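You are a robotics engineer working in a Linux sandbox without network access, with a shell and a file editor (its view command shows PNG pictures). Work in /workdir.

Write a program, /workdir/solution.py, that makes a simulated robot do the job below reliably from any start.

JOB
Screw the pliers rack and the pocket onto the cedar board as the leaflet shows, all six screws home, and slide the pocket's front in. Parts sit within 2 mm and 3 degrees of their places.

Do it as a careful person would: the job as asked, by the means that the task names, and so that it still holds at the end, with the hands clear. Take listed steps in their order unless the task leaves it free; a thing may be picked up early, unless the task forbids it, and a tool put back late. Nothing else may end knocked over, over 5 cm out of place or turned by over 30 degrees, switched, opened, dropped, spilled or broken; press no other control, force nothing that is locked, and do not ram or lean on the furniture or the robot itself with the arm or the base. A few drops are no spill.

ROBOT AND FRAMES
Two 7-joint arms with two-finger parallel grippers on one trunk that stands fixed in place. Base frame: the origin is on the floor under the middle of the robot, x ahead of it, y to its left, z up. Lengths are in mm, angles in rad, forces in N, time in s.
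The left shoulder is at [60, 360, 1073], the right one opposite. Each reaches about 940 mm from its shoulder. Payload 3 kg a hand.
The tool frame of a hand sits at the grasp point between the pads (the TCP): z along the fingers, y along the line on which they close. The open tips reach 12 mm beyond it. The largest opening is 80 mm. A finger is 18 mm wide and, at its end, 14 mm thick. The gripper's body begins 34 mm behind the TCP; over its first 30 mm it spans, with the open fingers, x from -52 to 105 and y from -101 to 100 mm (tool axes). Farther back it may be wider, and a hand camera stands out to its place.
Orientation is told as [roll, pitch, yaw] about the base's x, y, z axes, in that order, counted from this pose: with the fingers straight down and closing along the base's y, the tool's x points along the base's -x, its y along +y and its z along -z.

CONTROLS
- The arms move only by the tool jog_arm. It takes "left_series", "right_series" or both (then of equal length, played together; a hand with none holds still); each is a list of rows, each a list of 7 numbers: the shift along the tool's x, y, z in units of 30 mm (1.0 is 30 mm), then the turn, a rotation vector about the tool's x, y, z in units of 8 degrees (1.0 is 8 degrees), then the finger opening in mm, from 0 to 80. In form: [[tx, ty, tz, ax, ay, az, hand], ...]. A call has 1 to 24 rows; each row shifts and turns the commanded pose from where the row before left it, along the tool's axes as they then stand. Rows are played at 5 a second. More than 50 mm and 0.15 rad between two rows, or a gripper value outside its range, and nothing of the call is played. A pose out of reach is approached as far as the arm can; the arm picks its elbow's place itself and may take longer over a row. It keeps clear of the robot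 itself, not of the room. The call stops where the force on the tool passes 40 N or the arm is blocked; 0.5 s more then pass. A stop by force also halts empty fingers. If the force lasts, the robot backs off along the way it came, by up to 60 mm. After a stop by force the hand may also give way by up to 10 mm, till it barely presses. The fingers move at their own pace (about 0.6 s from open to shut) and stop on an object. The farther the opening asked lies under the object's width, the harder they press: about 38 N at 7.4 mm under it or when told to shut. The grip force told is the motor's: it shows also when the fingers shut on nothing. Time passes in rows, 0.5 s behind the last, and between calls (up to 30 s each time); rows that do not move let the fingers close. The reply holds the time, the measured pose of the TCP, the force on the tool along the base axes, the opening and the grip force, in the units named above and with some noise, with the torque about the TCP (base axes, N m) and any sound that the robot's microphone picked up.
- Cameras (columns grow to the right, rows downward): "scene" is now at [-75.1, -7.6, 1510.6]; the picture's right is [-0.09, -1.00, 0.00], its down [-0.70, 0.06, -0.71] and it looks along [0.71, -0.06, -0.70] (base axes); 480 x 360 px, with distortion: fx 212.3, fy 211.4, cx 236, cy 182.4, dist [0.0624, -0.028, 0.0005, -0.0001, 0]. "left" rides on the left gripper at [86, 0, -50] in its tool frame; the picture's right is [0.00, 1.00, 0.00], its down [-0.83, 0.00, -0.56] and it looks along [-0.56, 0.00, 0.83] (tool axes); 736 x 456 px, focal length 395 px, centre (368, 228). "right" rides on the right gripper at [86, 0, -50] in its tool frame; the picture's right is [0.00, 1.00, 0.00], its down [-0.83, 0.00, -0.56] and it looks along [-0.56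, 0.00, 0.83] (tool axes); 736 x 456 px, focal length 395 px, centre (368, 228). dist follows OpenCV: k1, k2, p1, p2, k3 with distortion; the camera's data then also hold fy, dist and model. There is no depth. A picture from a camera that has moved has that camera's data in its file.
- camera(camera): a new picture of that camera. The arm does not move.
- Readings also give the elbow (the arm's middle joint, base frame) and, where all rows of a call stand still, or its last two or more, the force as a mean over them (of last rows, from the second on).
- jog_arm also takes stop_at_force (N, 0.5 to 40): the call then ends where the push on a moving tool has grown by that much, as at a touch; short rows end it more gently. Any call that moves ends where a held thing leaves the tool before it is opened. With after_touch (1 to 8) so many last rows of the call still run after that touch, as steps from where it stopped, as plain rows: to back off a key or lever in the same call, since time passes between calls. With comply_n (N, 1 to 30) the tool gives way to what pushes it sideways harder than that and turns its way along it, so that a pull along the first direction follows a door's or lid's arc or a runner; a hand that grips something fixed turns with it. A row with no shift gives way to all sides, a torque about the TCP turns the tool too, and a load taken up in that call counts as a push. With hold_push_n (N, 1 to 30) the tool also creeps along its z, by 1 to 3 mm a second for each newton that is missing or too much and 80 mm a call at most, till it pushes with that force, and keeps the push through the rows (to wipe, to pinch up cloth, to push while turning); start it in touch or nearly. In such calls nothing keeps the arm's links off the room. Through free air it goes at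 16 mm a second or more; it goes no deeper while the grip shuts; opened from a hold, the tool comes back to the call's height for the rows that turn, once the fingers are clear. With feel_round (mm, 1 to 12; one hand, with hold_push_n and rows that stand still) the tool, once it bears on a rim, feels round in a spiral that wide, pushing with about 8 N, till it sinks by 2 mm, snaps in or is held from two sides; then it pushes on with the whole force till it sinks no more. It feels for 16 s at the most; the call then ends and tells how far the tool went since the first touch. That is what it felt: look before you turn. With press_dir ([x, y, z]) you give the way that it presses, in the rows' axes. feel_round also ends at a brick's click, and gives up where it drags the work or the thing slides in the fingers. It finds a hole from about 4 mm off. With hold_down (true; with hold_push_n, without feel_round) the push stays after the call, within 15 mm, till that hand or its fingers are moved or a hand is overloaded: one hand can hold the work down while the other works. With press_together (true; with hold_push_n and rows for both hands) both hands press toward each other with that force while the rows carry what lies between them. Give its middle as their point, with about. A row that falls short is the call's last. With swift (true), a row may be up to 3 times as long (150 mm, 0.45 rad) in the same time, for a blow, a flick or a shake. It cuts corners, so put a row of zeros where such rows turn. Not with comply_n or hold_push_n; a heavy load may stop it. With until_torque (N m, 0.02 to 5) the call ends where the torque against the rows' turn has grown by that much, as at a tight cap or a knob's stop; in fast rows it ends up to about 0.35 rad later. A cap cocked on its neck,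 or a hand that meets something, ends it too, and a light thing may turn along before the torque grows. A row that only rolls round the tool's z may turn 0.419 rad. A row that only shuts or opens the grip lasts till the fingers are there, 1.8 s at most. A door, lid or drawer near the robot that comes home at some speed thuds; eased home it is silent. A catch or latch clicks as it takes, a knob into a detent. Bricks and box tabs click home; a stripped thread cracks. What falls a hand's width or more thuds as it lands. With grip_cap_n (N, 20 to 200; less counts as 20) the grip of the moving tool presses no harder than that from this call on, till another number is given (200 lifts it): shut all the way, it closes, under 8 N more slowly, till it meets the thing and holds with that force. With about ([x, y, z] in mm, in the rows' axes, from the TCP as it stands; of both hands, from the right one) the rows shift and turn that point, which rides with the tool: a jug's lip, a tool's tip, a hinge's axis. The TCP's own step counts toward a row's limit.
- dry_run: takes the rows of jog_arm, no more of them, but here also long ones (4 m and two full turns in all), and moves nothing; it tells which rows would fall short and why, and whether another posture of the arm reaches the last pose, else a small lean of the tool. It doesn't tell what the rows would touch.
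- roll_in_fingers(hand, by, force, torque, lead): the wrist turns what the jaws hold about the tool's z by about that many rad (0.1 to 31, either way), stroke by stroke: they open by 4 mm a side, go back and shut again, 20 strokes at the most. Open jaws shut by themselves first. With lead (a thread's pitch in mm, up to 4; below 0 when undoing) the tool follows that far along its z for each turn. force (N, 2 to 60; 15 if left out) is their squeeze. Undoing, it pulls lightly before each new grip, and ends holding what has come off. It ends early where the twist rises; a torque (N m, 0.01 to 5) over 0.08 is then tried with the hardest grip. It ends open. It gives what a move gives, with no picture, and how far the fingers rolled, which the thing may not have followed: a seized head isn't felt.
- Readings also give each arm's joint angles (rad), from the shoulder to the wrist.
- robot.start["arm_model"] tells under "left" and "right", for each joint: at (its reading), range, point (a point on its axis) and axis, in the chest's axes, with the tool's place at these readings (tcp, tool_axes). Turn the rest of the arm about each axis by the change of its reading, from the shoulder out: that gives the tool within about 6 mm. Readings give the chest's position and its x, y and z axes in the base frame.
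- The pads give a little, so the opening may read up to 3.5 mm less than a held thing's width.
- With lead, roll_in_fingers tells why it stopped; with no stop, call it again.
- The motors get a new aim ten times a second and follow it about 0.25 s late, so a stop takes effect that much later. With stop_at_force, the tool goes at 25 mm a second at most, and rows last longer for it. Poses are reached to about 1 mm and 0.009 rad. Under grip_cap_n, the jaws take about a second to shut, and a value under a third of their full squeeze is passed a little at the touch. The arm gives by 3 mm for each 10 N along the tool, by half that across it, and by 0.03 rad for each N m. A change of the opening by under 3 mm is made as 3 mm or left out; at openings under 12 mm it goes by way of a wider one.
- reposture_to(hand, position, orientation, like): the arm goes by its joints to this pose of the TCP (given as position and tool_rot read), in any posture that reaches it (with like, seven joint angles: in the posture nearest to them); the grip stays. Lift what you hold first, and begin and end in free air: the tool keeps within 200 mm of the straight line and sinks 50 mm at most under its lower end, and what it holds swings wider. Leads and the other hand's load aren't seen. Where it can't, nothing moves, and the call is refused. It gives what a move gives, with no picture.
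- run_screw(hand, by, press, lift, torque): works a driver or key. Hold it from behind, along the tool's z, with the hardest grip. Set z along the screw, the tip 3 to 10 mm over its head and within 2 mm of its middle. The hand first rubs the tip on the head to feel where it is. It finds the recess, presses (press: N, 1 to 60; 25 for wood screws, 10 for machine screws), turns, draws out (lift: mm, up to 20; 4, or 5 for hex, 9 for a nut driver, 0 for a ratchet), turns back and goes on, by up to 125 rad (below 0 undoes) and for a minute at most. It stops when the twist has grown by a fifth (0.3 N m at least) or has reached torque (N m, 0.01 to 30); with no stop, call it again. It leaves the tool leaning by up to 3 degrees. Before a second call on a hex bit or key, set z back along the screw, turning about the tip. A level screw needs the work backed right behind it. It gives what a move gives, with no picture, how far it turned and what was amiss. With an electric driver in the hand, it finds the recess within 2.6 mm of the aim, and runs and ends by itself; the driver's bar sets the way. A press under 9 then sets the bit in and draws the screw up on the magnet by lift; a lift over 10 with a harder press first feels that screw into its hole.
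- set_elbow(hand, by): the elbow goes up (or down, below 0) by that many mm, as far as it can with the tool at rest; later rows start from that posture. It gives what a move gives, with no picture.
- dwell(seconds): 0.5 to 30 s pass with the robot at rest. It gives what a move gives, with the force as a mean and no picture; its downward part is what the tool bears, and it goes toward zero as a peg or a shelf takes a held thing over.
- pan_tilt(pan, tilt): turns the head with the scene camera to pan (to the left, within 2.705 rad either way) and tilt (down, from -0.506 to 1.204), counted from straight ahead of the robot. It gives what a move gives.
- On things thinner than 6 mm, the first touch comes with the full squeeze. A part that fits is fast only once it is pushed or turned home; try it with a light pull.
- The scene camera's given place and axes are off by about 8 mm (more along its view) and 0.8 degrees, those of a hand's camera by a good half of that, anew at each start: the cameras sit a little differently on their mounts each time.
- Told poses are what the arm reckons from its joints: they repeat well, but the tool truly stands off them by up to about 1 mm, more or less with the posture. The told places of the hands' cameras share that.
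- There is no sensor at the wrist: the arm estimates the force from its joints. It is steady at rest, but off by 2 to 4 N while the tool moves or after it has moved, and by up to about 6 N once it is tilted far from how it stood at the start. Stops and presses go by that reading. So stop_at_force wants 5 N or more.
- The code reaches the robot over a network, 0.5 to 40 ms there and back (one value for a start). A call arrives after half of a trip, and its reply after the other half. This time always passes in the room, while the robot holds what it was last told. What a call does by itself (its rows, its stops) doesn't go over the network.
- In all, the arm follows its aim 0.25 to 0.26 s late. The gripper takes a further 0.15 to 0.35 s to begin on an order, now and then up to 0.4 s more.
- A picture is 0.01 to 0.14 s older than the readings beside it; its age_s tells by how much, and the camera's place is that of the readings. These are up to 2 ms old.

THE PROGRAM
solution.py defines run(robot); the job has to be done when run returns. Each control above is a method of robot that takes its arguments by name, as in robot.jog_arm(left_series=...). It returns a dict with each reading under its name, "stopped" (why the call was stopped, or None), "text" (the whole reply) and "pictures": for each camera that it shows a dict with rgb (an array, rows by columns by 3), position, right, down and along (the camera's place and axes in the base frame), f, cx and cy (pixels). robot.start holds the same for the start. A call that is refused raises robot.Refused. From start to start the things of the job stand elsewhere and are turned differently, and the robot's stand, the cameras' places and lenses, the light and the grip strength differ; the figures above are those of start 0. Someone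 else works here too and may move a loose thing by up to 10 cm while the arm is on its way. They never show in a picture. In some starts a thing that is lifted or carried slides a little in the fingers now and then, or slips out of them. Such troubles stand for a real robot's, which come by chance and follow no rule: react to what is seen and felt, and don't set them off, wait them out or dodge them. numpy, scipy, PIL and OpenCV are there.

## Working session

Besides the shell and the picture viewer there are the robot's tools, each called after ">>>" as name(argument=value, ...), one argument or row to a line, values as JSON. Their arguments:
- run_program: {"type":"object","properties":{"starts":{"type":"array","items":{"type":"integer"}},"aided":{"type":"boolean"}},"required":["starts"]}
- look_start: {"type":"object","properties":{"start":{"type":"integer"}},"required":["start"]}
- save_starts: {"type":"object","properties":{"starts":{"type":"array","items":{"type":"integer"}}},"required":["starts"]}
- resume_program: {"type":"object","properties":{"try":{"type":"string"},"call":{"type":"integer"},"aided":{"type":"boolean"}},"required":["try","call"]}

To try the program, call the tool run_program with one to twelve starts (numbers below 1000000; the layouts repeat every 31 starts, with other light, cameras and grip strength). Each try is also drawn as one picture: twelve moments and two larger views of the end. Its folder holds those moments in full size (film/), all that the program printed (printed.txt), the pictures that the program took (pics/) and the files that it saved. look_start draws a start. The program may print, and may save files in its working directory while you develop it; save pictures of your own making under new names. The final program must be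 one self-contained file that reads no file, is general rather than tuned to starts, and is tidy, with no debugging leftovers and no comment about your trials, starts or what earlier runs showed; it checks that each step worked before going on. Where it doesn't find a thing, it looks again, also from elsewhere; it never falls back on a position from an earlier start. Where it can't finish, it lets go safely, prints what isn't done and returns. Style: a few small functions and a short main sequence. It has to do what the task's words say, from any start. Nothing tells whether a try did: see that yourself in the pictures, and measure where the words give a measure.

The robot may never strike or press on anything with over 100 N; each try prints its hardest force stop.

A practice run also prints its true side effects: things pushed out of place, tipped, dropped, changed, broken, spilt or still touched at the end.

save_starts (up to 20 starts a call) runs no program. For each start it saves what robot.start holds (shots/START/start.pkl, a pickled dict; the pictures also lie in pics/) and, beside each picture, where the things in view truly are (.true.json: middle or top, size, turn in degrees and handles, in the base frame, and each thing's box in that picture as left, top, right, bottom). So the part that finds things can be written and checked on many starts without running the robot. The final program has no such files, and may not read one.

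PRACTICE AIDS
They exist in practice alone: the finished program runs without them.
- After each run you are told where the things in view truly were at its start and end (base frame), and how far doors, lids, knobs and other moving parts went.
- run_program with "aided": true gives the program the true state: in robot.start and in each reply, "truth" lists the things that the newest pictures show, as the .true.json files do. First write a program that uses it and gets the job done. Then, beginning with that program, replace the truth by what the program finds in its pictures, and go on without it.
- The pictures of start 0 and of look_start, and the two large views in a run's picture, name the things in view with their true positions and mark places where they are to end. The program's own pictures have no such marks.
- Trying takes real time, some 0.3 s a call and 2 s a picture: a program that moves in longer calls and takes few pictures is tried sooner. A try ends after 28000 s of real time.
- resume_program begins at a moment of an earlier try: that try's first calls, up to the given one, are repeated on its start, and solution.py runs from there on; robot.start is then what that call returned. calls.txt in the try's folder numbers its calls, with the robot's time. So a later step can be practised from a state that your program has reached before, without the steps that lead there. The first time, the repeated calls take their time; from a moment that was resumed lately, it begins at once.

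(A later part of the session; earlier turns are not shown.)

```bash
cd /workdir/dev; cat p4.py
```

```text
# ---------------------------------------------------------------- handling the parts

def grips(shape, tilt):
    """Ways to hold a part: the tool's pose in the part's frame, and the width between the pads."""
    near = frame(-20 if tilt else 0, 0, 4 * tilt) @ hand_at((0, 0, 0), 0, tilt)
    if shape is FRONT:
        return [(frame(28, 0, 19.5, yaw) @ near, 10) for yaw in (QUARTER, -QUARTER)] + \
               [(hand_at((28, 0, 18), yaw, tilt), 65) for yaw in (0, np.pi)]
    return [(frame(0, 0, min(18, shape.size[2] + 1), yaw) @ near, shape.size[1]) for yaw in (0, np.pi)]


def finger_room(bench, part, hand, width):
    """The free room beside the part where the fingers of that hand pose go."""
    pads = apply(hand, [(x, side * width / 2, 6) for x in (-10, 0, 10) for side in (-1, 1)])
    higher = [thing for thing in bench.things if thing is not part and thing.top > hand[2, 3] - 13.5]
    return min(thing.distance(pads).min() for thing in higher)


def choose_grip(bench, part, goals=None):
    """The handiest upright grip for taking the part to one of the goals; with none, a leaning one will do."""
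    arm, options = bench.left, []
    for tilt in [0] if goals else np.arange(0, 0.56, 0.05):
        for (grip, width), goal in itertools.product(grips(part.shape, tilt), goals or [part.pose]):
            hands = [part.pose @ grip, goal @ grip]
            room = finger_room(bench, part, hands[0], width)
            if min(map(arm.slack, hands)) > 0 and room > 19:
                cost = 5 * tilt + sum(abs(arm.twist(hand)) for hand in hands) + (room < 24) + (width > 60)
                options.append((cost, grip, width, goal))
    return min(options, key=lambda option: option[0])[1:] if options else None


def check_hold(bench, arm, view):
    """Measures whether and how the part has slid in the fingers; False if the view does not show it there."""
    part = bench.held(arm)
    require(arm.holds(part), f'the {part.shape.name} has slipped out of the fingers')
    across, *sliding = ('y', 'x', 'z', 'pitch') if part.width > 10 else ('x', 'y', 'z', 'roll')
    start = part.pose @ inv(part.bias)
    still = fit(view, part, 0, [across], start=start)[1]
    pose, match = best_of(fit(view, part, reach, sliding, ANYHOW, start) for reach in (3, 7, 14))
    log('hold', part.shape.name, desc(inv(start) @ pose), round(still, 2), round(match, 2))
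    if match > max(0.5, still + 0.15):
        part.put(pose @ part.bias, arm)
    return max(still, match) > 0.45


def grasp(bench, arm, part, grip, width):
    """Comes down on a part from just above, grips it and measures how it lies in the fingers."""
    hand = part.pose @ grip
    arm.settle(raised(hand, 25), [(20, 0, 0), (-20, 0, 0)], 0.8)
    arm.move(raised(hand, 6), pace=8)
    arm.move(hand, pace=2, stop_at_force=15)
    arm.set_grip(0)
    require(abs(arm.opening - width + 0.5) < 3, f'the fingers have not closed on the {part.shape.name}')
    view = arm.look(bench.things)
    seen, match = fit(view, part, 4, ('x', 'y', 'z'), LEVEL)
    log('grasp', desc(inv(part.pose) @ seen), desc(inv(arm.pose @ inv(grip)) @ seen), round(match, 2))
    insist(match > 0.4, part)
    part.take(arm, width, seen, view.camera[:3, 2])


def pick(bench, arm, part, grip, width):
    """Takes a part after a last look at it, and lifts it."""
    arm.grip = min(80.0, width + 2 * np.clip(finger_room(bench, part, part.pose @ grip, width) - 18, 3.5, 12))
    arm.travel(raised(part.pose @ grip, 45), CARRY)
    view = arm.look(bench.things)
    insist(confirm(view, part, 8) and ends_match(view, part) > 0.55, part)
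    grasp(bench, arm, part, grip, width)
    arm.move(raised(arm.pose, 40), pace=10)
    require(arm.holds(part), f'the {part.shape.name} has slipped out of the fingers')


def let_go(bench, arm, carrier=None):
    """Opens the fingers a little and lifts the hand off its part."""
    part = bench.held(arm)
    part.put(part.pose, carrier)
    arm.set_grip(min(80.0, part.width + 9))
    arm.move(raised(arm.pose, 50), pace=15)


def lower(bench, arm, goal):
    """Sets the held part down at goal with a light push; gives how far above it the part has stayed."""
    part = bench.held(arm)
    hand = goal @ inv(part.local)
    arm.probe(raised(hand, 0.5), pace=2, stop_at_force=20)
    arm.press(7)
    return arm.height - hand[2, 3]


def free_spot(bench, part, lane):
    """The nearest pose on the table where the held part lies clear of everything and is easy to take again."""
    arm, others = bench.left, [thing for thing in bench.things if thing.carrier is None] + list(lane)
    spots = [frame(x, y, TABLE, turn + yaw_of(part.pose) - yaw_of(arm.pose))
             for x in range(540, 860, 20) for y in range(-100, 700, 20)
             for turn in ((0, -0.8, -QUARTER) if part.shape is BAR else (0,))]
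    for room in (36, 26, 20):
        for spot in sorted(spots, key=lambda spot: apart(spot, part.pose)[0]):
            parked = Thing(part.shape, spot)
            if (arm.slack(hand_at(parked.middle)) > 2 * room - 32 and arm.slack(spot @ inv(part.local)) > 8
                    and bench.table.margin(parked.points).min() > room - 12
                    and all(parked.gap(other) > room for other in others)):
                return spot
    raise Setback(f'there is no free spot for the {part.shape.name}')


def put_down(bench, arm, lane=()):
    """Lays the held part on a free spot off the board's lane; the right hand lays the front back on the blocks."""
    part, carrier = bench.held(bench.use(arm)), None if arm is bench.left else bench.board
    spot = carrier.pose @ ON_BLOCKS if carrier else free_spot(bench, part, lane)
    log('put down', part.shape.name, desc(spot))
    arm.travel(raised(spot @ inv(part.local), 40), CARRY, 25)
    seen = check_hold(bench, arm, arm.look(bench.things))
    if seen:
        arm.probe(raised(spot @ inv(part.local), 6), pace=10)
    flat = abs(lower(bench, arm, spot)) < 6
    let_go(bench, arm)
    part.put(spot, carrier)
    insist(seen and flat, part)


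def in_the_way(thing, lane, room):
    gaps = [thing.gap(passing) for passing in lane]
    return gaps[-1] < room or min(gaps) < min(room, gaps[0] - 2)


def way_out(bench, part):
    """The shortest shift that takes a part to where the fingers get at it."""
    start = part.pose
    others = [thing for thing in bench.things if thing is not part and thing.top > start[2, 3] + 4]
    for length, angle in itertools.product((20, 35, 50, 70, 100), np.arange(16) * np.pi / 8):
        shift = -length * np.array([np.cos(angle), np.sin(angle), 0])
        lane = [Thing(part.shape, frame(*share * shift) @ start) for share in np.linspace(0, 1, 8)]
        if bench.table.margin(lane[-1].points).min() > 10 and not any(in_the_way(thing, lane, 8) for thing in others):
            part.put(frame(*0.75 * shift) @ start)
            free = choose_grip(bench, part)
            part.put(start)
            if free:
                return frame(*shift)
    raise Setback(f'the {part.shape.name} cannot be reached')


def touch_down(arm, touch, force):
    """Comes down with shut fingers till their tips bear on something with that force."""
    arm.grip = 0.0
    arm.travel(raised(touch, 20), CARRY + 20)
    arm.probe(touch, pace=5, stop_at_force=10)
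    arm.press(force)


def lift_off(arm):
    arm.move(raised(arm.pose, 40))
    arm.grip = 80.0


def slide_clear(bench, part):
    """Draws a part that is hemmed in or too far off into the open, with the fingertips pressed on it."""
    arm, shift, spare = bench.use(bench.left), way_out(bench, part), part.shape.size[0] / 2 - 13
    points = apply(part.pose, [(x, 0, part.shape.face + 15) for x in (0, -spare, spare)])
    touches = [hand_at(point, arm.bearing(point) + np.pi, -tilt) for point in points for tilt in np.arange(0, 0.9, 0.05)]
    touch = max(touches, key=lambda touch: min(arm.slack(touch), arm.slack(shift @ touch), 3))
    log('slide', desc(part.pose), desc(shift), desc(touch), arm.slack(touch))
    touch_down(arm, touch, 7)
    arm.move(shift @ arm.pose, pace=6, hold_push_n=7, press_dir=(-arm.pose[2, :3]).tolist())
    lift_off(arm)
    part.put(shift @ part.pose)
    expect(look_at(bench, part.middle, 230, arm.bearing(part.middle)), part, 14)


def fingertips_on(arm, part, x, y):
    """The upright hand's pose just over that place of a long part's top, with the fingers side by side along it."""
    point = apply(part.pose, (x, y, part.shape.size[2] + 15))
    return hand_at(point, arm.facing(part))


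def tip_over(arm, part, side):
    """Rolls a long part onto its next face, toward +y or -y of its frame, with the fingertips on its upper edge."""
    _, width, height = part.shape.size
    inset = min(8, width / 3)
    touch_down(arm, fingertips_on(arm, part, 0, side * (width / 2 - inset + 9)), 6)
    angles = np.linspace(0, np.arctan2(width, height) + 0.25, 14)
    arc = [part.pose[:3, :3] @ (0, side * (inset - inset * np.cos(a) + height * np.sin(a)),
                                inset * np.sin(a) + height * np.cos(a) - height) for a in angles]
    arm.move(*[frame(*shift) @ arm.pose for shift in arc])
    lift_off(arm)
    part.put(part.pose @ frame(y=side * (width + height) / 2))


def park(bench, part, lane=()):
    if not choose_grip(bench, part):
        slide_clear(bench, part)
    choice = choose_grip(bench, part)
    require(choice, f'the {part.shape.name} cannot be reached')
    pick(bench, bench.use(bench.left), part, *choice[:2])
    put_down(bench, bench.left, lane)


def tipping_pose(bench, part):
    """The lowest free pose at which the hand, leaning over, has the held part past its balance."""
    arm, others = bench.left, [thing for thing in bench.things if thing.carrier not in bench.arms]
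    leaning = hand_at((0, 0, 0), 0, -np.arctan2(*part.shape.size[1:]) - 0.05)
    on_edge = 1 - apply(leaning @ part.local, corners(part.shape.bounds))[:, 2].min()
    around, options = np.vstack([thing.points for thing in others]), []
    for x, y, yaw in itertools.product(range(540, 820, 15), range(100, 700, 15), (-2.1, -1.5, -0.8, 0)):
        spot = frame(x, y, TABLE, yaw)
        ahead, aside, up = apply(inv(spot), around).T
        below_body = up[(abs(ahead - 35) < 65) & (abs(aside) < 110)].max(initial=0)
        hand = raised(spot @ leaning, max(on_edge, below_body + 2 - apply(leaning, GRIPPER_EDGE)[2]))
        if (not np.any((abs(ahead) < 34) & (abs(aside) < part.width / 2 + 24)) and bench.board.distance(spot[:3, 3]) > 0
                and bench.table.margin(spot[:3, 3]) > 45 and min(arm.slack(hand), arm.slack(spot @ DOWN) - 50) > 5):
            options.append((hand[2, 3] + 0.01 * apart(spot, part.pose)[0], hand))
    require(options, f'there is no room to turn the {part.shape.name} over')
    return min(options, key=lambda option: option[0])[1]


def roll_over(bench, part):
    """Takes a tumbled part by its ends and tips it onto its next face, always the same way round."""
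    arm, (length, _, height) = bench.use(bench.left), part.shape.size
    ends = [frame(0, 0, height + 1, yaw) @ hand_at((0, 0, 0), 0, 0.15) for yaw in (QUARTER, -QUARTER)]
    grip = min(ends, key=lambda grip: abs(arm.twist(part.pose @ grip) + 0.79))
    if arm.slack(part.pose @ grip) < 0 or finger_room(bench, part, part.pose @ grip, length) < 24:
        return park(bench, part)
    pick(bench, arm, part, grip, length)
    hand = tipping_pose(bench, part)
    log('tip over', desc(hand))
    arm.travel(raised(hand, 15), CARRY + 10, 25)
    arm.probe(hand, pace=3, stop_at_force=12)
    let_go(bench, arm)
    part.put(frame(*part.middle[:2], TABLE, yaw_of(hand) + QUARTER))
    expect(look_at(bench, part.middle, 230, arm.bearing(part.middle)), part, 24)


def get_to_know(bench, part):
    """Finds out how a spacer or block lies, and sets it upright if it has tumbled."""
    for _ in range(8):
        if part.known:
            return
        if sights_of(bench.left, part) and not inspect(bench, part):
            roll_over(bench, part)
        elif not part.known:
            park(bench, part)
    require(part.known, f'the {part.shape.name} does not come to lie upright')


def offset(part, place):
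    """How far the part's corners lie from that pose: sideways, and up or down."""
    points = corners(part.shape.bounds)
    gaps = apply(part.pose, points) - apply(place, points)
    return norm(gaps[:, :2], axis=1).max(), np.abs(gaps[:, 2]).max()


def fetch(bench, shape, goal):
    """Takes the handiest loose part of that shape. Gives it, its grip, and the turn by which it may differ from goal."""
    parts = [part for part in bench.loose() if part.kind is shape]
    require(parts, f'no {shape.name} is left on the table')
    for part in parts:
        get_to_know(bench, part)
    goals = [goal, goal @ frame(yaw=np.pi)] if shape is BAR else [goal]
    part = min(parts, key=lambda part: round(abs(wrap(yaw_of(part.pose) - yaw_of(goal))) / np.pi) * 1000
               + norm(part.middle - goal[:3, 3]))
    if not choose_grip(bench, part, goals):
        park(bench, part)
    choice = choose_grip(bench, part, goals)
    require(choice, f'the {shape.name} cannot be taken to its place')
    pick(bench, bench.use(bench.left), part, *choice[:2])
    return part, choice[0], inv(goal) @ choice[2]


def seat(bench, part, place):
    """Sets the held part on its place and lets go; gives how far it is then seen to lie from it."""
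    arm, board = bench.left, bench.board
    goal = board.pose @ place
    arm.settle(raised(goal @ inv(part.local), 6), apply(part.local, corners(part.shape.bounds)[::2]), 0.35)
    proud = lower(bench, arm, goal)
    log('proud', round(proud, 2), offset(part, goal))
    if proud > 1.8 and part.shape in (SPACER, BLOCK):
        arm.press(10, feel_round=2.5)
        log('felt', offset(part, goal))
    let_go(bench, arm)
    view = arm.look(bench.things)
    expect(view, board)
    pose, match = fit(view, part, 6, fine=ANYHOW, start=board.pose @ place)
    part.put(pose)
    insist(match > 0.45 and ends_match(view, part) > 0.55, part)
    log('mounted', part.shape.name, desc(inv(board.pose @ place) @ pose), np.round([*offset(part, board.pose @ place), match], 2))
    return offset(part, board.pose @ place)


def mount(bench, shape, place):
    """Sets a part on its place, which is told in the board's frame, and corrects it till it sits there."""
    arm, board = bench.left, bench.board
    part, grip, turn = fetch(bench, shape, board.pose @ place)
    arm.travel(frame(-10, 30, 40) @ board.pose @ place @ turn @ inv(part.local), CARRY, 25)
    view = arm.look(bench.things)
    require(check_hold(bench, arm, view), f'the {shape.name} is not seen in the fingers')
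    expect(view, board)
    require(arm.slack(board.pose @ place @ turn @ inv(part.local)) > -4, f'the {shape.name} has turned in the fingers')
    for allowed in np.array([0.9, 1.1, 1.3, 1.5]) + {BAR: 0.6, FRONT: 3}.get(shape, 0):
        aside, above = seat(bench, part, place @ turn)
        if aside < allowed and above < 1.7:
            part.put(board.pose @ place, board)
            return
        grasp(bench, arm, part, grip, part.width)
        arm.move(raised(arm.pose, 8), pace=4)
    raise Setback(f'the {shape.name} does not sit in its place')


# ---------------------------------------------------------------- bringing the board within reach

DRIVER_TILT, TIP_CARRY = 0.3, TABLE + 103


def board_slack(bench, pose):
    """How well both hands reach all their work on a board at that pose."""
    block = hand_at(apply(pose, (146, 0, 34)), yaw_of(pose) + QUARTER)
    screw = apply(pose, (-145, 20, TIP_CARRY + DRIVER_GRIP - TABLE))
    entry = hand_at(apply(pose, (106, 100, 45)), yaw_of(pose) + np.pi)
    right = bench.right
    return min(bench.left.slack(block), right.slack(hand_at(screw, right.bearing(screw), DRIVER_TILT)), right.slack(entry))


def lane_of(start, goal, bend):
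    """The board on its way to goal; a bend over 1 makes it go more sideways first."""
    turn, shift = wrap(yaw_of(goal) - yaw_of(start)), goal[:2, 3] - start[:2, 3]
    return [Thing(BOARD, frame(*start[:2, 3] + shift * [t ** bend, 1 - (1 - t) ** bend], TABLE, yaw_of(start) + t * turn))
            for t in np.linspace(0, 1, 11)]


def plan_lane(bench):
    """The board's way to where both hands reach it, past the stand and the tool block."""
    start, fixed = bench.board.pose, [bench.stand, bench.holder]
    goals = [frame(x, y, TABLE, np.radians(yaw)) for x in range(610, 720, 10) for y in range(-10, 140, 10)
             for yaw in range(-102, -77, 4)]
    rated = [(min(board_slack(bench, goal), 18) - 0.03 * apart(start, goal)[0] - 5 * apart(start, goal)[1], goal)
             for goal in goals if board_slack(bench, goal) > 2
             and bench.table.margin(apply(goal, corners(BOARD.bounds))).min() > 0]
    for room, (_, goal), bend in itertools.product((16, 5), sorted(rated, key=lambda rating: -rating[0]), (1, 1.5, 2, 4)):
        lane = lane_of(start, goal, bend)
        if not any(in_the_way(thing, lane, room) for thing in fixed):
            return lane
    raise Setback('there is no room for the board within reach of both hands')


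def drag(bench, lane):
    """Draws the board along the lane with a fingertip of each hand pressed on it."""
    for tilt in np.arange(0, 0.5, 0.05):
        touches = [hand_at((x, -54, 31), QUARTER, tilt) for x in (-150, 112)]
        if all(arm.slack(raised(lane[0].pose @ touch, 20)) > 4 for arm, touch in zip(bench.arms, touches)):
            break
    for arm in bench.arms:
        arm.grip = 0.0
    for height, pace in [(150, 40), (20, 25), (2, 5)]:
        move_both(bench, [[raised(lane[0].pose @ touch, height)] for touch in touches], pace)
    move_both(bench, [[arm.pose] * 3 for arm in bench.arms], hold_push_n=10)
    pressed = [inv(lane[0].pose) @ arm.pose for arm in bench.arms]
    steps = lane[1:] if apart(lane[0].pose, lane[-1].pose)[0] > 60 else lane[-1:]
    move_both(bench, [[step.pose @ touch for step in steps] for touch in pressed], 22, hold_push_n=10)
    bench.board.put(lane[-1].pose)
    move_both(bench, [[raised(arm.pose, 120)] for arm in bench.arms])


def see_board(bench, lane):
    """Finds the board at the end of the lane, or wherever along it it has stayed."""
    board = bench.board
    view = look_at(bench, lane[-1].middle, 330, yaw_of(lane[-1].pose) + QUARTER)
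    board.put(best_of(fit(view, board, 25, start=step.pose) for step in lane)[0])
    expect(view, board)


def bring_board(bench):
    """Clears a lane and draws the board to where both hands reach all of it; the fingertips may slip on the way."""
    board = bench.board
    for _ in range(3):
        lane = plan_lane(bench)
        log('lane', desc(lane[0].pose), desc(lane[-1].pose), board_slack(bench, lane[-1].pose))
        for part in sorted(bench.loose(), key=lambda part: part.middle[0]):
            if in_the_way(part, lane, 26):
                park(bench, part, lane)
        see_board(bench, lane[:1])
        require(apart(board.pose, lane[0].pose)[0] < 8, 'the board has been moved')
        drag(bench, lane)
        see_board(bench, lane)
        if board_slack(bench, board.pose) > 0.6 * board_slack(bench, lane[-1].pose):
            return
    require(board_slack(bench, board.pose) > 0, 'the board has not come within reach')
```

```bash
cd /workdir/dev; cat p5.py | head -c 29000
```

```text
# ---------------------------------------------------------------- the driver and the screws

SCREW, BIT_DEPTH, POINT = 32.0, 3.0, 2.7
GIVE = np.array([0.19, 0.0, 0.3])  # how the tip gives way under a push: mm per N, in the driver's frame
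NUDGES = [np.array([radius * np.cos(2.4 * k), radius * np.sin(2.4 * k), 0])
          for k, radius in enumerate([0, 0, *np.linspace(1.0, 2.6, 12)])]


def with_tip(bench, point, yaw=None):
    """The right hand's pose that has the driver upright with its tip at that point."""
    arm = bench.right
    return frame(*point, arm.bearing(point) if yaw is None else yaw) @ inv(bench.held(arm).local)


def tip_height(bench):
    return bench.held(bench.right).pose[2, 3]


def carry_tip(bench, point, yaw=None):
    bench.right.travel(with_tip(bench, point, yaw), TIP_CARRY + DRIVER_GRIP)


def lift_tip(bench, height=TIP_CARRY):
    arm, driver = bench.right, bench.held(bench.right)
    if driver.load:
        arm.move(driver.pose @ frame(*GIVE * driver.load) @ inv(driver.local), pace=3)
        driver.load = 0
    arm.move(raised(arm.pose, height - tip_height(bench)), pace=12)


def driver_seen(view, driver):
    """The pose that the view suggests for the held driver, which can slide and pivot between the pads."""
    pose = fit(view, driver, 4, ('y', 'roll'), start=driver.pose @ inv(driver.bias))[0]
    pose, match = fit(view, driver, 7, ('z', 'pitch'), ('y', 'z', 'pitch', 'roll'), pose)
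    require(match > 0.6 and view.arm.holds(driver), 'the driver is not seen in the fingers')
    return pose


def check_driver(bench, view):
    driver = bench.held(bench.right)
    pose = driver_seen(view, driver) @ driver.bias
    log('driver', desc(inv(driver.pose) @ pose), 'tip in tool', (inv(view.tool) @ pose)[:3, 3].round(2).tolist())
    driver.put(pose, bench.right)


def look_past_driver(bench, target, side, height=TIP_CARRY):
    """A view that has target beside the held driver, to its right (side 1) or left (-1)."""
    arm, pose = bench.right, with_tip(bench, (*target[:2], height))
    camera = pose @ arm.mount
    ray = camera[:3, :3] @ (-0.42 * side, -0.33, 1)
    seen = camera[:3, 3] + ray * (target[2] - camera[2, 3]) / ray[2]
    arm.travel(frame(*(target - seen)) @ pose, TIP_CARRY + DRIVER_GRIP)
    view = arm.look(bench.things)
    check_driver(bench, view)
    return view


def aim_tip(bench, point, yaw=None):
    """Brings the tip to a point just over its work."""
    pose, tip = with_tip(bench, point, yaw), bench.held(bench.right).local[:3, 3]
    bench.right.travel(raised(pose, 6), TIP_CARRY + DRIVER_GRIP)
    bench.right.settle(pose, [tip], 0.4)


def driver_home(holder):
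    """The driver's pose in the left hole of the tool block."""
    return holder.pose @ frame(yaw=0 if holder.pose[1, 0] < 0 else np.pi) @ frame(-42, 0, 6, QUARTER)


def porch(holder):
    """A point for the tip in front of the driver's hole, from where the way in is free."""
    return apply(driver_home(holder), (-120, 0, TIP_CARRY - TABLE - 6))


def see_holder(bench):
    arm, holder = bench.use(bench.right), bench.holder
    arm.grip = 80.0
    arm.travel(arm.sight(holder.middle + 35 * UP, 390, yaw_of(driver_home(holder))), TABLE + 280)
    expect(arm.look(bench.things), holder, 12)


def take_driver(bench):
    arm, holder = bench.right, bench.holder
    see_holder(bench)
    driver = Thing(DRIVER, driver_home(holder))
    for tilt in np.arange(DRIVER_TILT, 0.66, 0.03):
        grip = hand_at((0, 0, DRIVER_GRIP), 0, tilt)
        if arm.slack(raised(driver.pose @ grip, 80)) > 2:
            break
    arm.travel(raised(driver.pose @ grip, 55), TABLE + 270)
    pose, match = fit(arm.look(bench.things), driver, 6, ('x', 'y'))
    log('driver in holder', tilt, desc(inv(driver.pose) @ pose), match)
    require(match > 0.5, 'the driver is not seen in the tool block')
    arm.settle(raised(pose @ grip, 8), [(0, 0, 0)], 0.6)
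    arm.move(pose @ grip, pace=3)
    arm.set_grip(0)
    require(abs(arm.opening - 42) < 3, 'the fingers have not closed on the driver')
    view = arm.look(bench.things)
    driver.take(arm, 42, pose, UP)
    seen = driver_seen(view, driver)
    driver.take(arm, 42, seen, (view.camera - seen)[:3, 3])
    log('bias', desc(driver.bias), desc(inv(pose) @ seen @ driver.bias))
    bench.things.append(driver)
    lift_tip(bench, TABLE + 84)
    arm.move(with_tip(bench, porch(holder), yaw_of(pose)))


def stow_driver(bench):
    """Stands the held driver in its hole, feeling for it, and takes the hand away."""
    arm, driver, home = bench.right, bench.held(bench.right), driver_home(bench.holder)
    carry_tip(bench, porch(bench.holder), yaw_of(home))
    for nudge in NUDGES[1:]:
        over = with_tip(bench, home[:3, 3] + 2 * nudge + 68 * UP, yaw_of(home))
        arm.move(raised(over, 10))
        arm.settle(over, [driver.local[:3, 3]], 0.4)
        if not arm.probe(raised(over, -14), pace=2, stop_at_force=10):
            break
    require(tip_height(bench) < home[2, 3] + 58, 'the driver does not find its hole')
    arm.move(raised(arm.pose, home[2, 3] + 7 - tip_height(bench)), pace=5, stop_at_force=15)
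    arm.press(6)
    log('returned', tip_height(bench) - home[2, 3])
    require(tip_height(bench) < home[2, 3] + 6, 'the driver has not gone into its hole')
    arm.set_grip(80)
    bench.things.remove(driver)
    arm.move(arm.pose @ frame(z=-60), pace=15)
    arm.travel(arm.rest, TABLE + 270)


def return_driver(bench):
    bench.use(bench.right)
    view = look_past_driver(bench, apply(driver_home(bench.holder), (0, 0, 64)), 1, TIP_CARRY + 20)
    expect(view, bench.holder, 8)
    stow_driver(bench)


def screw_heads(bench):
    """Looks at the stand; gives the heads of the screws in it, the nearest first."""
    view = look_past_driver(bench, bench.stand.middle, 1)
    expect(view, bench.stand, 10)
    places = [bench.stand.pose @ frame(x, y, 37) for x in (-30, 0, 30) for y in (-15, 15)]
    log('heads', [[round(float(view.likeness(grid(place, 2.4, 0.8), t).mean()), 2) for t in (STEEL, TAN)] for place in places])
    heads = [place[:3, 3] for place in places
             if (view.likeness(grid(place, 2.4, 0.8), STEEL) - 0.3 * view.likeness(grid(place, 2.4, 0.8), TAN)).mean() > 0.1]
    return sorted(heads, key=lambda head: head[0] - head[1])


def set_bit(bench, head):
    """Presses the bit on a head till it turns and drops in, allowing for the arm's giving way forward."""
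    arm, driver = bench.right, bench.held(bench.right)
    aim_tip(bench, head + 3 * UP)
    log('   aimed', np.round(apply(inv(driver.pose), head), 1))
    as_held, level = inv(driver.local), raised(driver.pose, head[2] - tip_height(bench))
    arm.move(level @ as_held, level @ frame(-2.3, 0, -4.5) @ as_held, pace=1.3)
    log('   pressed', np.round(apply(inv(driver.pose), head), 1))
    if tip_height(bench) > head[2] - 1.6:
        arm.move(*[driver.pose @ frame(1.5 * np.cos(a), 1.5 * np.sin(a), -0.1 * a) @ as_held for a in range(8)])
        log('   circled', np.round(apply(inv(driver.pose), head), 1))


def take_screw(bench):
    """Draws a screw from the stand on the magnetic bit, unless one is out already that has not yet bitten."""
    left = 6 - sum(len(part.started) for part in bench.things)
    for nudge in NUDGES:
        heads = screw_heads(bench)
        if len(heads) < left:
            return
        set_bit(bench, heads[0] + 1.3 * nudge)
        lift_tip(bench)
    raise Setback('no screw comes with the bit')


def feel_down(bench, *points):
    """Takes the tip slowly through these points, without turning the driver, till it bears on something."""
    arm, tip = bench.right, bench.held(bench.right).pose[:3, 3]
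    arm.probe(*[frame(*point - tip) @ arm.pose for point in points], pace=1.5, stop_at_force=7)
    log('   rests', np.round(bench.held(arm).pose[:3, 3] - bench.mouth, 1))
    return tip_height(bench)


def thread_screw(bench, mouth):
    """Lowers the screw on the bit into the part's hole, feeling for it."""
    for nudge in NUDGES[1:]:
        aim_tip(bench, mouth + nudge + (SCREW - BIT_DEPTH + 2) * UP)
        if any(feel_down(bench, mouth + nudge + 18 * UP) < mouth[2] + 22 for _ in range(2)):
            return
    raise Setback('the screw does not go into its hole')


def drive_to(bench, level, force):
    """Presses the driver, which makes it run, and keeps it upright till its tip is at that level or sinks no more."""
    arm, driver = bench.right, bench.held(bench.right)
    start = driver.pose
    for count in range(12):
        before, astray = tip_height(bench), apply(inv(start), driver.pose[:3, 3])
        shift = start[:3, :2] @ (GIVE * (driver.load - force) - 0.6 * astray)[:2]
        driver.load = force
        require(not arm.press(force, 6, shift), 'the driver has been stopped')
        log('   driving', force, np.round(bench.held(bench.right).pose[:3, 3] - bench.mouth, 1), 0)
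        require(before - tip_height(bench) < 2.5 + force / 4, 'the bit has slipped off the screw')
        if tip_height(bench) < level or count and before - tip_height(bench) < 0.25:
            break
    return tip_height(bench) < level


def start_screw(bench, rest):
    """Pecks with the screw till the tip rests as low as it does over the pilot hole, and the screw bites there.

    Gives where the tip has rested."""
    for count, nudge in enumerate(NUDGES):
        feel_down(bench, rest + nudge + 5 * UP, rest + nudge - 9 * UP)
        tip = bench.held(bench.right).pose[:3, 3]
        if tip[2] < rest[2] + 1.5 + 0.1 * count and drive_to(bench, rest[2] - 2.2, 15):
            return tip
        lift_tip(bench, rest[2] + 5)
    raise Setback('the screw has not found its pilot hole')


def hole_offset(bench, view, part, place, hole):
    """How far from its place the view shows the hole of a part that is not yet screwed tight."""
    if part.screwed:
        return np.zeros(3)
    part.put(part.pose)
    expect(view, part, 5)
    offset = apply(part.pose, (hole, 0, 0)) - apply(bench.board.pose @ place, (hole, 0, 0))
    log('place', desc(inv(bench.board.pose @ place) @ part.pose))
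    require(part.started or norm(offset) < 3, f'the {part.shape.name} has left its place')
    part.put(part.pose, bench.board)
    return offset


def look_at_board(bench, point):
    """Corrects the board's pose by a view past the held driver; gives the view and where it shows that point of the board."""
    view = look_past_driver(bench, apply(bench.board.pose, point), -1)
    expect(view, bench.board)
    return view, view.on_plane(view.project(apply(bench.board.pose, point)), TABLE + point[2])


def drive_screw(bench, place, hole, tight):
    """Screws the part at that place on the board through its hole at that x: home, or only till the screw has bitten."""
    part = bench.part_at(place)
    top, fresh = apply(place, (hole, 0, part.shape.size[2])), hole not in part.started
    if not bench.held(bench.use(bench.right)):
        take_driver(bench)
    if fresh:
        take_screw(bench)
    view, mouth = look_at_board(bench, top)
    bench.mouth = mouth
    error, standing = np.median(bench.aim_errors, axis=0), SCREW - part.shape.size[2] - POINT
    home = mouth + error - BIT_DEPTH * UP
    thread_screw(bench, mouth + error + hole_offset(bench, view, part, place, hole))
    rested = start_screw(bench, home + standing * UP)
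    if fresh:
        require(rested[2] > home[2] + standing - 3, 'there is no screw on the bit')
        bench.aim_errors.append(error + rested - home - standing * UP)
        part.started.append(hole)
        log('aim error', bench.aim_errors[-1].round(1))
    if tight:
        drive_to(bench, home[2] + 4, 19)
        drive_to(bench, home[2] - 5, 29)
        log('screwed', np.round([tip_height(bench) - home[2]], 2))
        require(-4.5 < tip_height(bench) - home[2] < 1.8, 'the screw is not home')
        part.screwed.append(hole)
    lift_tip(bench)
    confirm(look_at_board(bench, top)[0], part, 3 if tight else 10)
    log('moved', (apply(bench.board.pose, top) - mouth).round(1), 'local', desc(part.local))


# ---------------------------------------------------------------- a driver that has slipped out of the fingers

AXIS = frame(-166.5, 0, 21, pitch=QUARTER)  # the driver's own frame in that of a fallen one with the red end up
SIDE_GRIPS = [hand_at((4, 0, 33), yaw, tilt) for tilt in (-0.2, -0.45) for yaw in (0, np.pi)]
ROSE = np.array([[np.cos(a), np.sin(a)] for a in np.linspace(0, 2 * np.pi, 24, endpoint=False)]).T


def orange_pixels(view):
    red, green, blue = np.moveaxis(np.log((view.image + 6) / view.arm.table_colour), -1, 0)
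    return np.argwhere(largest_patch((red - blue > 1.2) & (green - blue > 0.3), 3))[:, ::-1]


def spot_driver(bench):
    """Roughly where the fallen driver lies."""
    arm = bench.use(bench.right)
    arm.grip = 80.0
    for x, y, z, tilt in OUTLOOKS:
        arm.travel(hand_at((x, -y, z), 0, tilt), TABLE + 280)
        view = arm.look(bench.things)
        if len(orange_pixels(view)) > 700:
            return view.on_plane(orange_pixels(view).mean(0), TABLE + 30)
    raise Setback('the driver is not found')


def body_pose(views, point):
    """The pose of the driver's square body at which it covers the orange patches of the views."""
    patches_seen = [orange_pixels(view) for view in views]
    require(min(map(len, patches_seen)) > 1500, 'the driver is not where it should be')
    extents = np.ravel([(pixels @ ROSE).max(0) for pixels in patches_seen])

    def misses(numbers):
        body = apply(frame(*numbers), corners(box(105, 39.5, 19.75, bottom=-19.75)))
        return np.ravel([(view.project(body) @ ROSE).max(0) for view in views]) - extents

    results = [least_squares(misses, [*point, yaw, 0, 0], loss='soft_l1', x_scale='jac') for yaw in range(3)]
    best = min(results, key=lambda result: result.cost)
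    log('body', desc(frame(*best.x)), np.percentile(np.abs(best.fun), [50, 90]).round(1))
    require(np.median(np.abs(best.fun)) < 3, 'the driver is not seen well')
    return frame(*best.x)


def red_over_green(views, body):
    """How well the views show the way bar's red end above the nose of a body at that pose, and its green end below."""
    ends = apply(body, [[(x, y, side * z) for x in (-68, -65) for y in (-2, 2) for z in (17, 20)] for side in (1, -1)])
    redness = np.mean([np.log(view.sample(view.project(ends)) + 10) @ (1, -2, 1) for view in views], axis=(0, 2))
    return redness[0] - redness[1]


def see_driver(bench, point):
    """Looks at the fallen driver. Gives it, and how many quarter turns toward its -y would bring the red end up."""
    arm, views = bench.right, []
    for turn in (-0.6, 0.6):
        arm.travel(arm.sight(point, 310, arm.bearing(point) + turn), TABLE + 230)
        views.append(arm.look(bench.things))
    rolls, body = [frame(roll=QUARTER * k) for k in range(4)], body_pose(views, point)
    log('ends', [round(red_over_green(views, body @ frame(yaw=yaw) @ roll), 2) for yaw in (0, np.pi) for roll in rolls])
    body = max((body @ frame(yaw=yaw) @ roll for yaw in (0, np.pi) for roll in rolls),
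               key=lambda pose: red_over_green(views, pose))
    turns = max(range(4), key=lambda k: (body @ rolls[k])[2, 2])
    return Thing(FALLEN_DRIVER, body @ rolls[turns] @ frame(z=-21)), turns


def room_for(bench, fallen):
    """How much room there is to roll the fallen driver and to take it up."""
    arm, others = bench.right, [thing for thing in bench.things if thing.carrier is None]
    return min(bench.table.margin(fallen.points).min(), norm(fallen.middle - bench.holder.middle) - 140,
               arm.slack(fallen.pose @ SIDE_GRIPS[0]), *map(fallen.gap, others))


def lift_driver(bench, fallen):
    """Takes the fallen driver by the middle of its body, if it can with the tip on the camera's side."""
    arm = bench.right
    hand = max((fallen.pose @ grip for grip in SIDE_GRIPS), key=lambda hand: min(arm.slack(hand), 3))
    arm.grip = 42 + 2 * np.clip(finger_room(bench, fallen, hand, 42) - 18, 5, 15)
    arm.travel(raised(hand, 50), TABLE + 230)
    arm.probe(hand, pace=5, stop_at_force=15)
    arm.set_grip(0)
    require(abs(arm.opening - 42) < 3, 'the fingers have not closed on the driver')
    driver = Thing(DRIVER, fallen.pose @ AXIS)
    driver.take(arm, 42, driver.pose, UP)
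    bench.things.append(driver)
    arm.move(raised(arm.pose, 70), pace=10)


def lay_driver(bench):
    """Lays the driver, which is held from the side, on the roomiest spot; gives where its body lies."""
    arm, driver = bench.right, bench.held(bench.right)
    grip = AXIS @ inv(driver.local)
    spots = [frame(x, y, TABLE, QUARTER * k / 2) for x in range(560, 780, 20) for y in range(-640, -200, 20)
             for k in range(8)]
    spot = max((spot for spot in spots if arm.slack(spot @ grip) > 10),
               key=lambda spot: min(room_for(bench, Thing(FALLEN_DRIVER, spot)), 110) - 0.02 * apart(spot, arm.pose)[0])
    log('lay', desc(spot), room_for(bench, Thing(FALLEN_DRIVER, spot)))
    arm.travel(raised(spot @ grip, 20), TABLE + 230, 25)
    arm.probe(spot @ grip, pace=3, stop_at_force=8)
    arm.set_grip(70)
    bench.things.remove(driver)
    lift_off(arm)
    return apply(spot, 21 * UP)


def recover_driver(bench):
    """Lays the fallen driver in the open, rolls its red end up, presses the green end in and stands it in its hole."""
    arm = bench.right
    point = lay_driver(bench) if bench.held(arm) else spot_driver(bench)
    see_holder(bench)
    for _ in range(10):
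        fallen, turns = see_driver(bench, point)
        slope, point = np.arccos(fallen.pose[2, 2]), fallen.middle
        log('fallen', desc(fallen.pose), turns, round(slope, 3), round(room_for(bench, fallen)))
        if room_for(bench, fallen) < 45:
            lift_driver(bench, fallen)
            point = lay_driver(bench)
        elif turns:
            tip_over(arm, fallen, -1 if turns == 1 else 1)
            point = fallen.middle
        elif abs(fallen.pose[2, 0]) > 0.035:
            touch_down(arm, fingertips_on(arm, fallen, -36, 0), 30)
            lift_off(arm)
        else:
            fallen.put(frame(*point[:2], TABLE, yaw_of(fallen.pose)))
            lift_driver(bench, fallen)
            arm.travel(with_tip(bench, (*point[:2], TABLE + 160)), TABLE + 300, 15)
            stow_driver(bench)
            bench.driver_astray = False
            return
    raise Setback('the driver does not come to lie with its red end up')


# ---------------------------------------------------------------- the pocket's front

ON_BLOCKS, IN_GROOVES, HOME = frame(106, -10, 36, QUARTER), frame(106, 47, 26, QUARTER), frame(106, 5, 26, QUARTER)


def in_grooves(bench, gap=0.0):
    """The front's pose in line with the grooves, as the blocks have come to stand, that far from home."""
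    turn = np.mean([wrap(2 * yaw_of(block.local) - np.pi) / 2 for block in bench.all(BLOCK)])
    return bench.board.pose @ frame(106, 0, 26, QUARTER + turn) @ frame(5 + gap)


def gap_seen(bench, held_as):
    """How far the front is from home. The board slides easily, so this takes a new look at it."""
    arm, board = bench.right, bench.board
    front = Thing(FRONT, arm.pose @ held_as)
    view = arm.look([front if thing.shape is FRONT else thing for thing in bench.things])
    pose, match = fit_board(view, board, 12)
    require(match > 0.45, 'the board is not seen under the front')
    log('board', desc(inv(board.pose) @ pose), round(match, 2))
    board.put(raised(pose, (board.pose - pose)[2, 3]))
    log('advance', desc(inv(in_grooves(bench)) @ front.pose))
    return (inv(in_grooves(bench)) @ front.pose)[0, 3]


def advance(bench, held_as, gap):
    """Moves the front on toward that gap; gives the gap reached."""
    bench.right.probe(in_grooves(bench, gap) @ inv(held_as), pace=3, stop_at_force=12)
    return gap_seen(bench, held_as)


def way_in(bench):
    """The front's poses on its way in: one corner first, then against that groove's wall for the other to follow."""
    poses = []
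    for step, gap in enumerate(np.linspace(62, 46, 22)):
        aside, yaw = np.interp(gap, [53.5, 55.5], [1.2, -2]), np.interp(gap, [46, 51], [0, 0.1])
        poses.append(in_grooves(bench, gap) @ frame(-33, aside, 0.8 * np.sin(step) * (gap > 49), yaw) @ frame(33))
    return poses


def enter_front(bench):
    """The right hand takes the front off the blocks, which tells it their height, and sets it into their grooves."""
    arm, front, (grip, width) = bench.use(bench.right), bench.part_at(ON_BLOCKS), grips(FRONT, 0)[0]
    arm.travel(raised(front.pose @ grip, 45), CARRY)
    expect(arm.look(bench.things), bench.board)
    pick(bench, arm, front, grip, width)
    arm.move(raised(in_grooves(bench, 66) @ inv(front.local), 25))
    for lift in (0, -0.8, 0.8, -1.5, 1.5):
        require(check_hold(bench, arm, arm.look(bench.things)), 'the front is not seen in the fingers')
        hands = [raised(pose @ inv(front.local), lift) for pose in way_in(bench)]
        arm.settle(hands[0], apply(front.local, corners(FRONT.solids[0])[::2]), 0.6)
        try:
            arm.probe(*hands, stop_at_force=12)
            if gap_seen(bench, front.local) < 51 and advance(bench, front.local, 40) < 46:
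                let_go(bench, arm)
                return front.put(bench.board.pose @ IN_GROOVES, bench.board)
        finally:
            if bench.held(arm):
                arm.move(in_grooves(bench, 68) @ inv(front.local), pace=4)
    raise Setback('the front does not go into the grooves')


def push_front(bench):
    """Pushes the front home with one pad, which leaves it free to find its way in the grooves."""
    arm, front = bench.use(bench.right), bench.part_at(IN_GROOVES)
    pushed_as, gap, arm.grip = inv(frame(-35) @ grips(FRONT, 0)[0][0]), 46, 80.0
    arm.travel(raised(in_grooves(bench, 54) @ inv(pushed_as), 30), CARRY)
    arm.move(in_grooves(bench, 54) @ inv(pushed_as), pace=5, stop_at_force=10)
    for _ in range(7):
        goal = max(gap - 16, -2.5)
        gap = advance(bench, pushed_as, goal)
        if goal < -2 and gap < 1.5:
            break
    arm.move(in_grooves(bench, gap + 4) @ inv(pushed_as), pace=3)
    arm.move(raised(arm.pose, 50), pace=15)
    pose, match = fit(arm.look(bench.things), front, 4, fine=ANYHOW, start=in_grooves(bench))
    log('front in', desc(inv(in_grooves(bench)) @ pose), match)
    short, aside, above = np.abs((inv(in_grooves(bench)) @ pose)[:3, 3])
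    require(match > 0.5 and short < 1.5 and max(aside, above) < 3.5, 'the front is not home')
    front.put(bench.board.pose @ HOME, bench.board)


# ---------------------------------------------------------------- the job

LEAFLET = [('left spacer', SPACER, frame(-145, 0, 16, QUARTER), [20]),
           ('right spacer', SPACER, frame(-5, 0, 16, QUARTER), [20]),
           ('bar', BAR, frame(-75, -20, 36), [70, -70]),
           ('left block', BLOCK, frame(66, 0, 16, QUARTER), [0]),
           ('right block', BLOCK, frame(146, 0, 16, -QUARTER), [0])]
MOST_SETBACKS = 14


def open_steps(bench):
    """What is left of the leaflet, in its order: what is to be done, the function and its arguments."""
    steps = []
    for name, shape, place, holes in LEAFLET:
        part = bench.part_at(place)
        if not part:
            steps.append((f'place the {name}', mount, (shape, place)))
        steps += [(f'start a screw of the {name}', drive_screw, (place, hole, False))
                  for hole in holes[1:] if not (part and hole in part.started)]
        steps += [(f'drive a screw of the {name}', drive_screw, (place, hole, True))
                  for hole in holes if not (part and hole in part.screwed)]
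    if bench.all(DRIVER):
        steps.append(('put the driver back', return_driver, ()))
    for name, step, arguments, done_at in [('fetch the front', mount, (FRONT, ON_BLOCKS), (ON_BLOCKS, IN_GROOVES, HOME)),
                                           ('set the front into the grooves', enter_front, (), (IN_GROOVES, HOME)),
                                           ('push the front home', push_front, (), (HOME,))]:
        if not bench.part_at(*done_at):
            steps.append((name, step, arguments))
    return steps


def lift_hands(bench):
    """Brings both hands up off the work, and notes what has slipped out of them."""
    for arm in bench.arms:
        thing = bench.held(arm)
        if thing and not arm.holds(thing):
            bench.drop(thing)
            thing = None
        if thing is None and arm.grip < 80:
            arm.set_grip(min(80.0, arm.opening + 10))
        if thing and thing.shape is DRIVER:
            lift_tip(bench)
        else:
            height = np.clip(arm.height + (0 if thing else 50), TABLE + 130, TABLE + 340)
            arm.probe(raised(arm.pose, height - arm.height), pace=15)
            require(thing is None or arm.holds(thing), 'a part has slipped out of the fingers')


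def beyond_repair(bench):
    """Whether a part that already hangs on a screw has been lost."""
    return any(thing.started for thing in bench.lost())


def get_ready(bench):
    """Takes stock of the table, lays down any held part and brings the board within reach."""
    lift_hands(bench)
    survey(bench)
    if not bench.left.calibrated:
        calibrate(bench, bench.right)
        calibrate(bench, bench.left)
        survey(bench)
    for arm in bench.arms[::-1]:
        if bench.held(arm) and bench.held(arm).shape is not DRIVER:
            put_down(bench, arm)
    if bench.driver_astray:
        recover_driver(bench)
    if board_slack(bench, bench.board.pose) < (0 if bench.part_at(LEAFLET[0][2]) else 10):
        if bench.all(DRIVER):
            return_driver(bench)
        bring_board(bench)


def clear_hands(bench):
    """Lets go of what is still held, and takes both hands away."""
    lift_hands(bench)
    if bench.all(DRIVER):
        lay_driver(bench) if bench.driver_astray else return_driver(bench)
    for arm in bench.arms:
        if bench.held(arm):
            put_down(bench, arm)
    for arm in bench.arms:
        bench.use(arm)


def attempt(bench, name, step, arguments=()):
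    """Does a step; tells whether it has worked."""
    log('=== STEP', name)
    try:
        step(bench, *arguments)
    except (Setback, bench.robot.Refused) as setback:
        print(f'Trying to {name}: {setback}.')
        return False
    return True
```

```bash
cd /workdir/dev; cat main.py; cat go.sh; cat go4.sh; cat m4.py; cat final.sh; cat ed.py; cat t_fall3.py; ls
```

```text
def run(robot):
    bench, ready, setbacks = Bench(robot), False, 0
    while open_steps(bench) and setbacks < MOST_SETBACKS and not beyond_repair(bench):
        ready = attempt(bench, *open_steps(bench)[0]) if ready else attempt(bench, 'get ready', get_ready)
        setbacks += not ready
    attempt(bench, 'clear the hands', clear_hands)
    for name, _, _ in open_steps(bench):
        print('Not done:', name)
#!/bin/bash
# go.sh BUDGET [RUN(025_0) CALL [STEPS]]
cd /workdir; dev/build.sh dev/m2.py
if [ -n "$2" ]; then R=$(basename runs/${2/_/_start}); echo "RESUME=('$R',$3)" >> solution.py; ls runs/$R/state_$3.pkl; else echo "RESUME=None" >> solution.py; fi
echo "BUDGET=$1; STEPS=${4:-999}" >> solution.py
python3 -m pyflakes solution.py 2>/dev/null
#!/bin/bash
# go4.sh MAIN RUN CALL 'extra python'
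cd /workdir; dev/build.sh dev/$1.py; echo "RESUME=('${2/_/_start}',$3); $4" >> solution.py


def run(robot):
    bench = load_state(robot, f'/workdir/runs/{RESUME[0]}/state_{RESUME[1]}.pkl')
    lift_hands(bench)
    d = bench.all(DRIVER)[0]; print('last seen', d.last_seen)
    arm = bench.use(bench.right); arm.grip = 80.0
    for x, y, z, tilt in OUTLOOKS[:1]:
        arm.travel(hand_at((x, -y, z), 0, tilt), 0); arm.look([])
    t = np.array([*TARGET, TABLE + 25.])
    for turn, dist, tilt in ((0, 330, -0.3), (-0.6, 300, 0), (0.6, 300, 0), (1.5, 250, -0.1)):
        try:
            arm.travel(arm.sight(t, dist, arm.bearing(t) + turn, tilt), TABLE + 200); arm.look([])
        except Setback as e: print(e)
    save_state(bench)
#!/bin/bash
# final build: no logging
cd /workdir; cat dev/p1.py dev/p2.py dev/p3.py dev/p4.py dev/p5.py dev/main.py | grep -v '^ *log(' | grep -v '^ *bench.mouth = ' > ${1:-solution.py}
python3 -m py_compile ${1:-solution.py}; python3 -m pyflakes ${1:-solution.py}; wc -l ${1:-solution.py}; grep -n "log(\|mouth = mouth\|desc(" ${1:-solution.py} | grep -v "np.log("
import re
def sub(f,a,b):
    f=f'/workdir/dev/{f}.py'; s=open(f).read(); assert s.count(a)==1,(f,a,s.count(a)); open(f,'w').write(s.replace(a,b))
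def func(f,name,new):
    import ast
    f=f'/workdir/dev/{f}.py'; s=open(f).read(); n=[x for x in ast.walk(ast.parse(s)) if isinstance(x,ast.FunctionDef) and x.name==name]; assert len(n)==1,name
    L=s.split('\n'); L[n[0].lineno-1:n[0].end_lineno]=new.strip('\n').split('\n'); open(f,'w').write('\n'.join(L))
from t_fall2 import *
def bp(views,point,size):
    extents = np.ravel([(orange_pixels(v) @ ROSE).max(0) for v in views])
    def misses(n):
        body = apply(frame(*n), corners(box(size[0], size[1], size[1]/2, bottom=-size[1]/2)))
        return np.ravel([(view.project(body) @ ROSE).max(0) for view in views]) - extents
    best=min([least_squares(misses, [*point, yaw], loss='soft_l1', x_scale='jac') for yaw in range(3)],key=lambda r:r.cost); return frame(*best.x),np.median(np.abs(best.fun))
def nose(views,body): return np.mean([np.log(v.sample(v.project(apply(body,[[(x,y,10) for x in (-62,-66,-70) for y in (-8,8)]])))+10) for v in views])
for size in ((102,36),(100,34)):
  for V,T in SETS:
    for i,j in ((2,3),(1,2),(1,3),(1,4),(3,4)):
        P,m=bp([V[i],V[j]],T[:3,3]+8,size)
        if P[:3,0]@T[:3,0]<0: P=P@frame(yaw=np.pi)
        print(size,(i,j),desc(inv(T)@P)[:4],round(m,1),np.round([nose([V[i],V[j]],P@frame(yaw=y)) for y in (0,np.pi)],2),np.round([red_over_green([V[i],V[j]],P@frame(roll=QUARTER*k)) for k in range(2)],2))
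aims.py
ba.py
bars.py
build.sh
cal_run.py
dbg.py
drv.py
drv2.py
ed.py
endpics.py
expo.py
fake.py
final.sh
fixed21.pkl
go.sh
go4.sh
h4_0.pkl
h4_1.pkl
holds.pkl
hue.py
kin.py
last.py
layouts.py
lib0.py
lint.py
lk.py
m1.py
m2.py
m3.py
m4.py
main.py
mont.py
p1.py
p1_old.py
p2.py
p3.py
p4.py
p5.py
picks.py
picks2.py
pp.py
scr.sh
sink.pkl
slips.py
sum.py
t.sh
t3.py
t_206.py
t_217.py
t_221.py
t_bar.py
t_bar2.py
t_cal.py
t_cal2.py
t_cal3.py
t_cal4.py
t_conf.py
t_conf2.py
t_d3.py
t_drv.py
t_drv2.py
t_fall.py
t_fall2.py
t_fall3.py
t_far.py
t_find.py
t_head.py
t_head2.py
t_hold.py
t_hold2.py
t_hold3.py
t_hold4.py
t_hold5.py
t_or.py
t_p2.py
t_piv.py
t_piv2.py
t_plan.py
t_plan2.py
t_reach.py
t_reach2.py
t_seat.py
t_sink.py
t_sink2.py
t_sink3.py
t_sink4.py
t_tip.py
t_told.py
t_told2.py
t_weak.py
t_weak2.py
t_weak3.py
tr.sh
trace.txt
tv.py
vis0.py
x1.py
```

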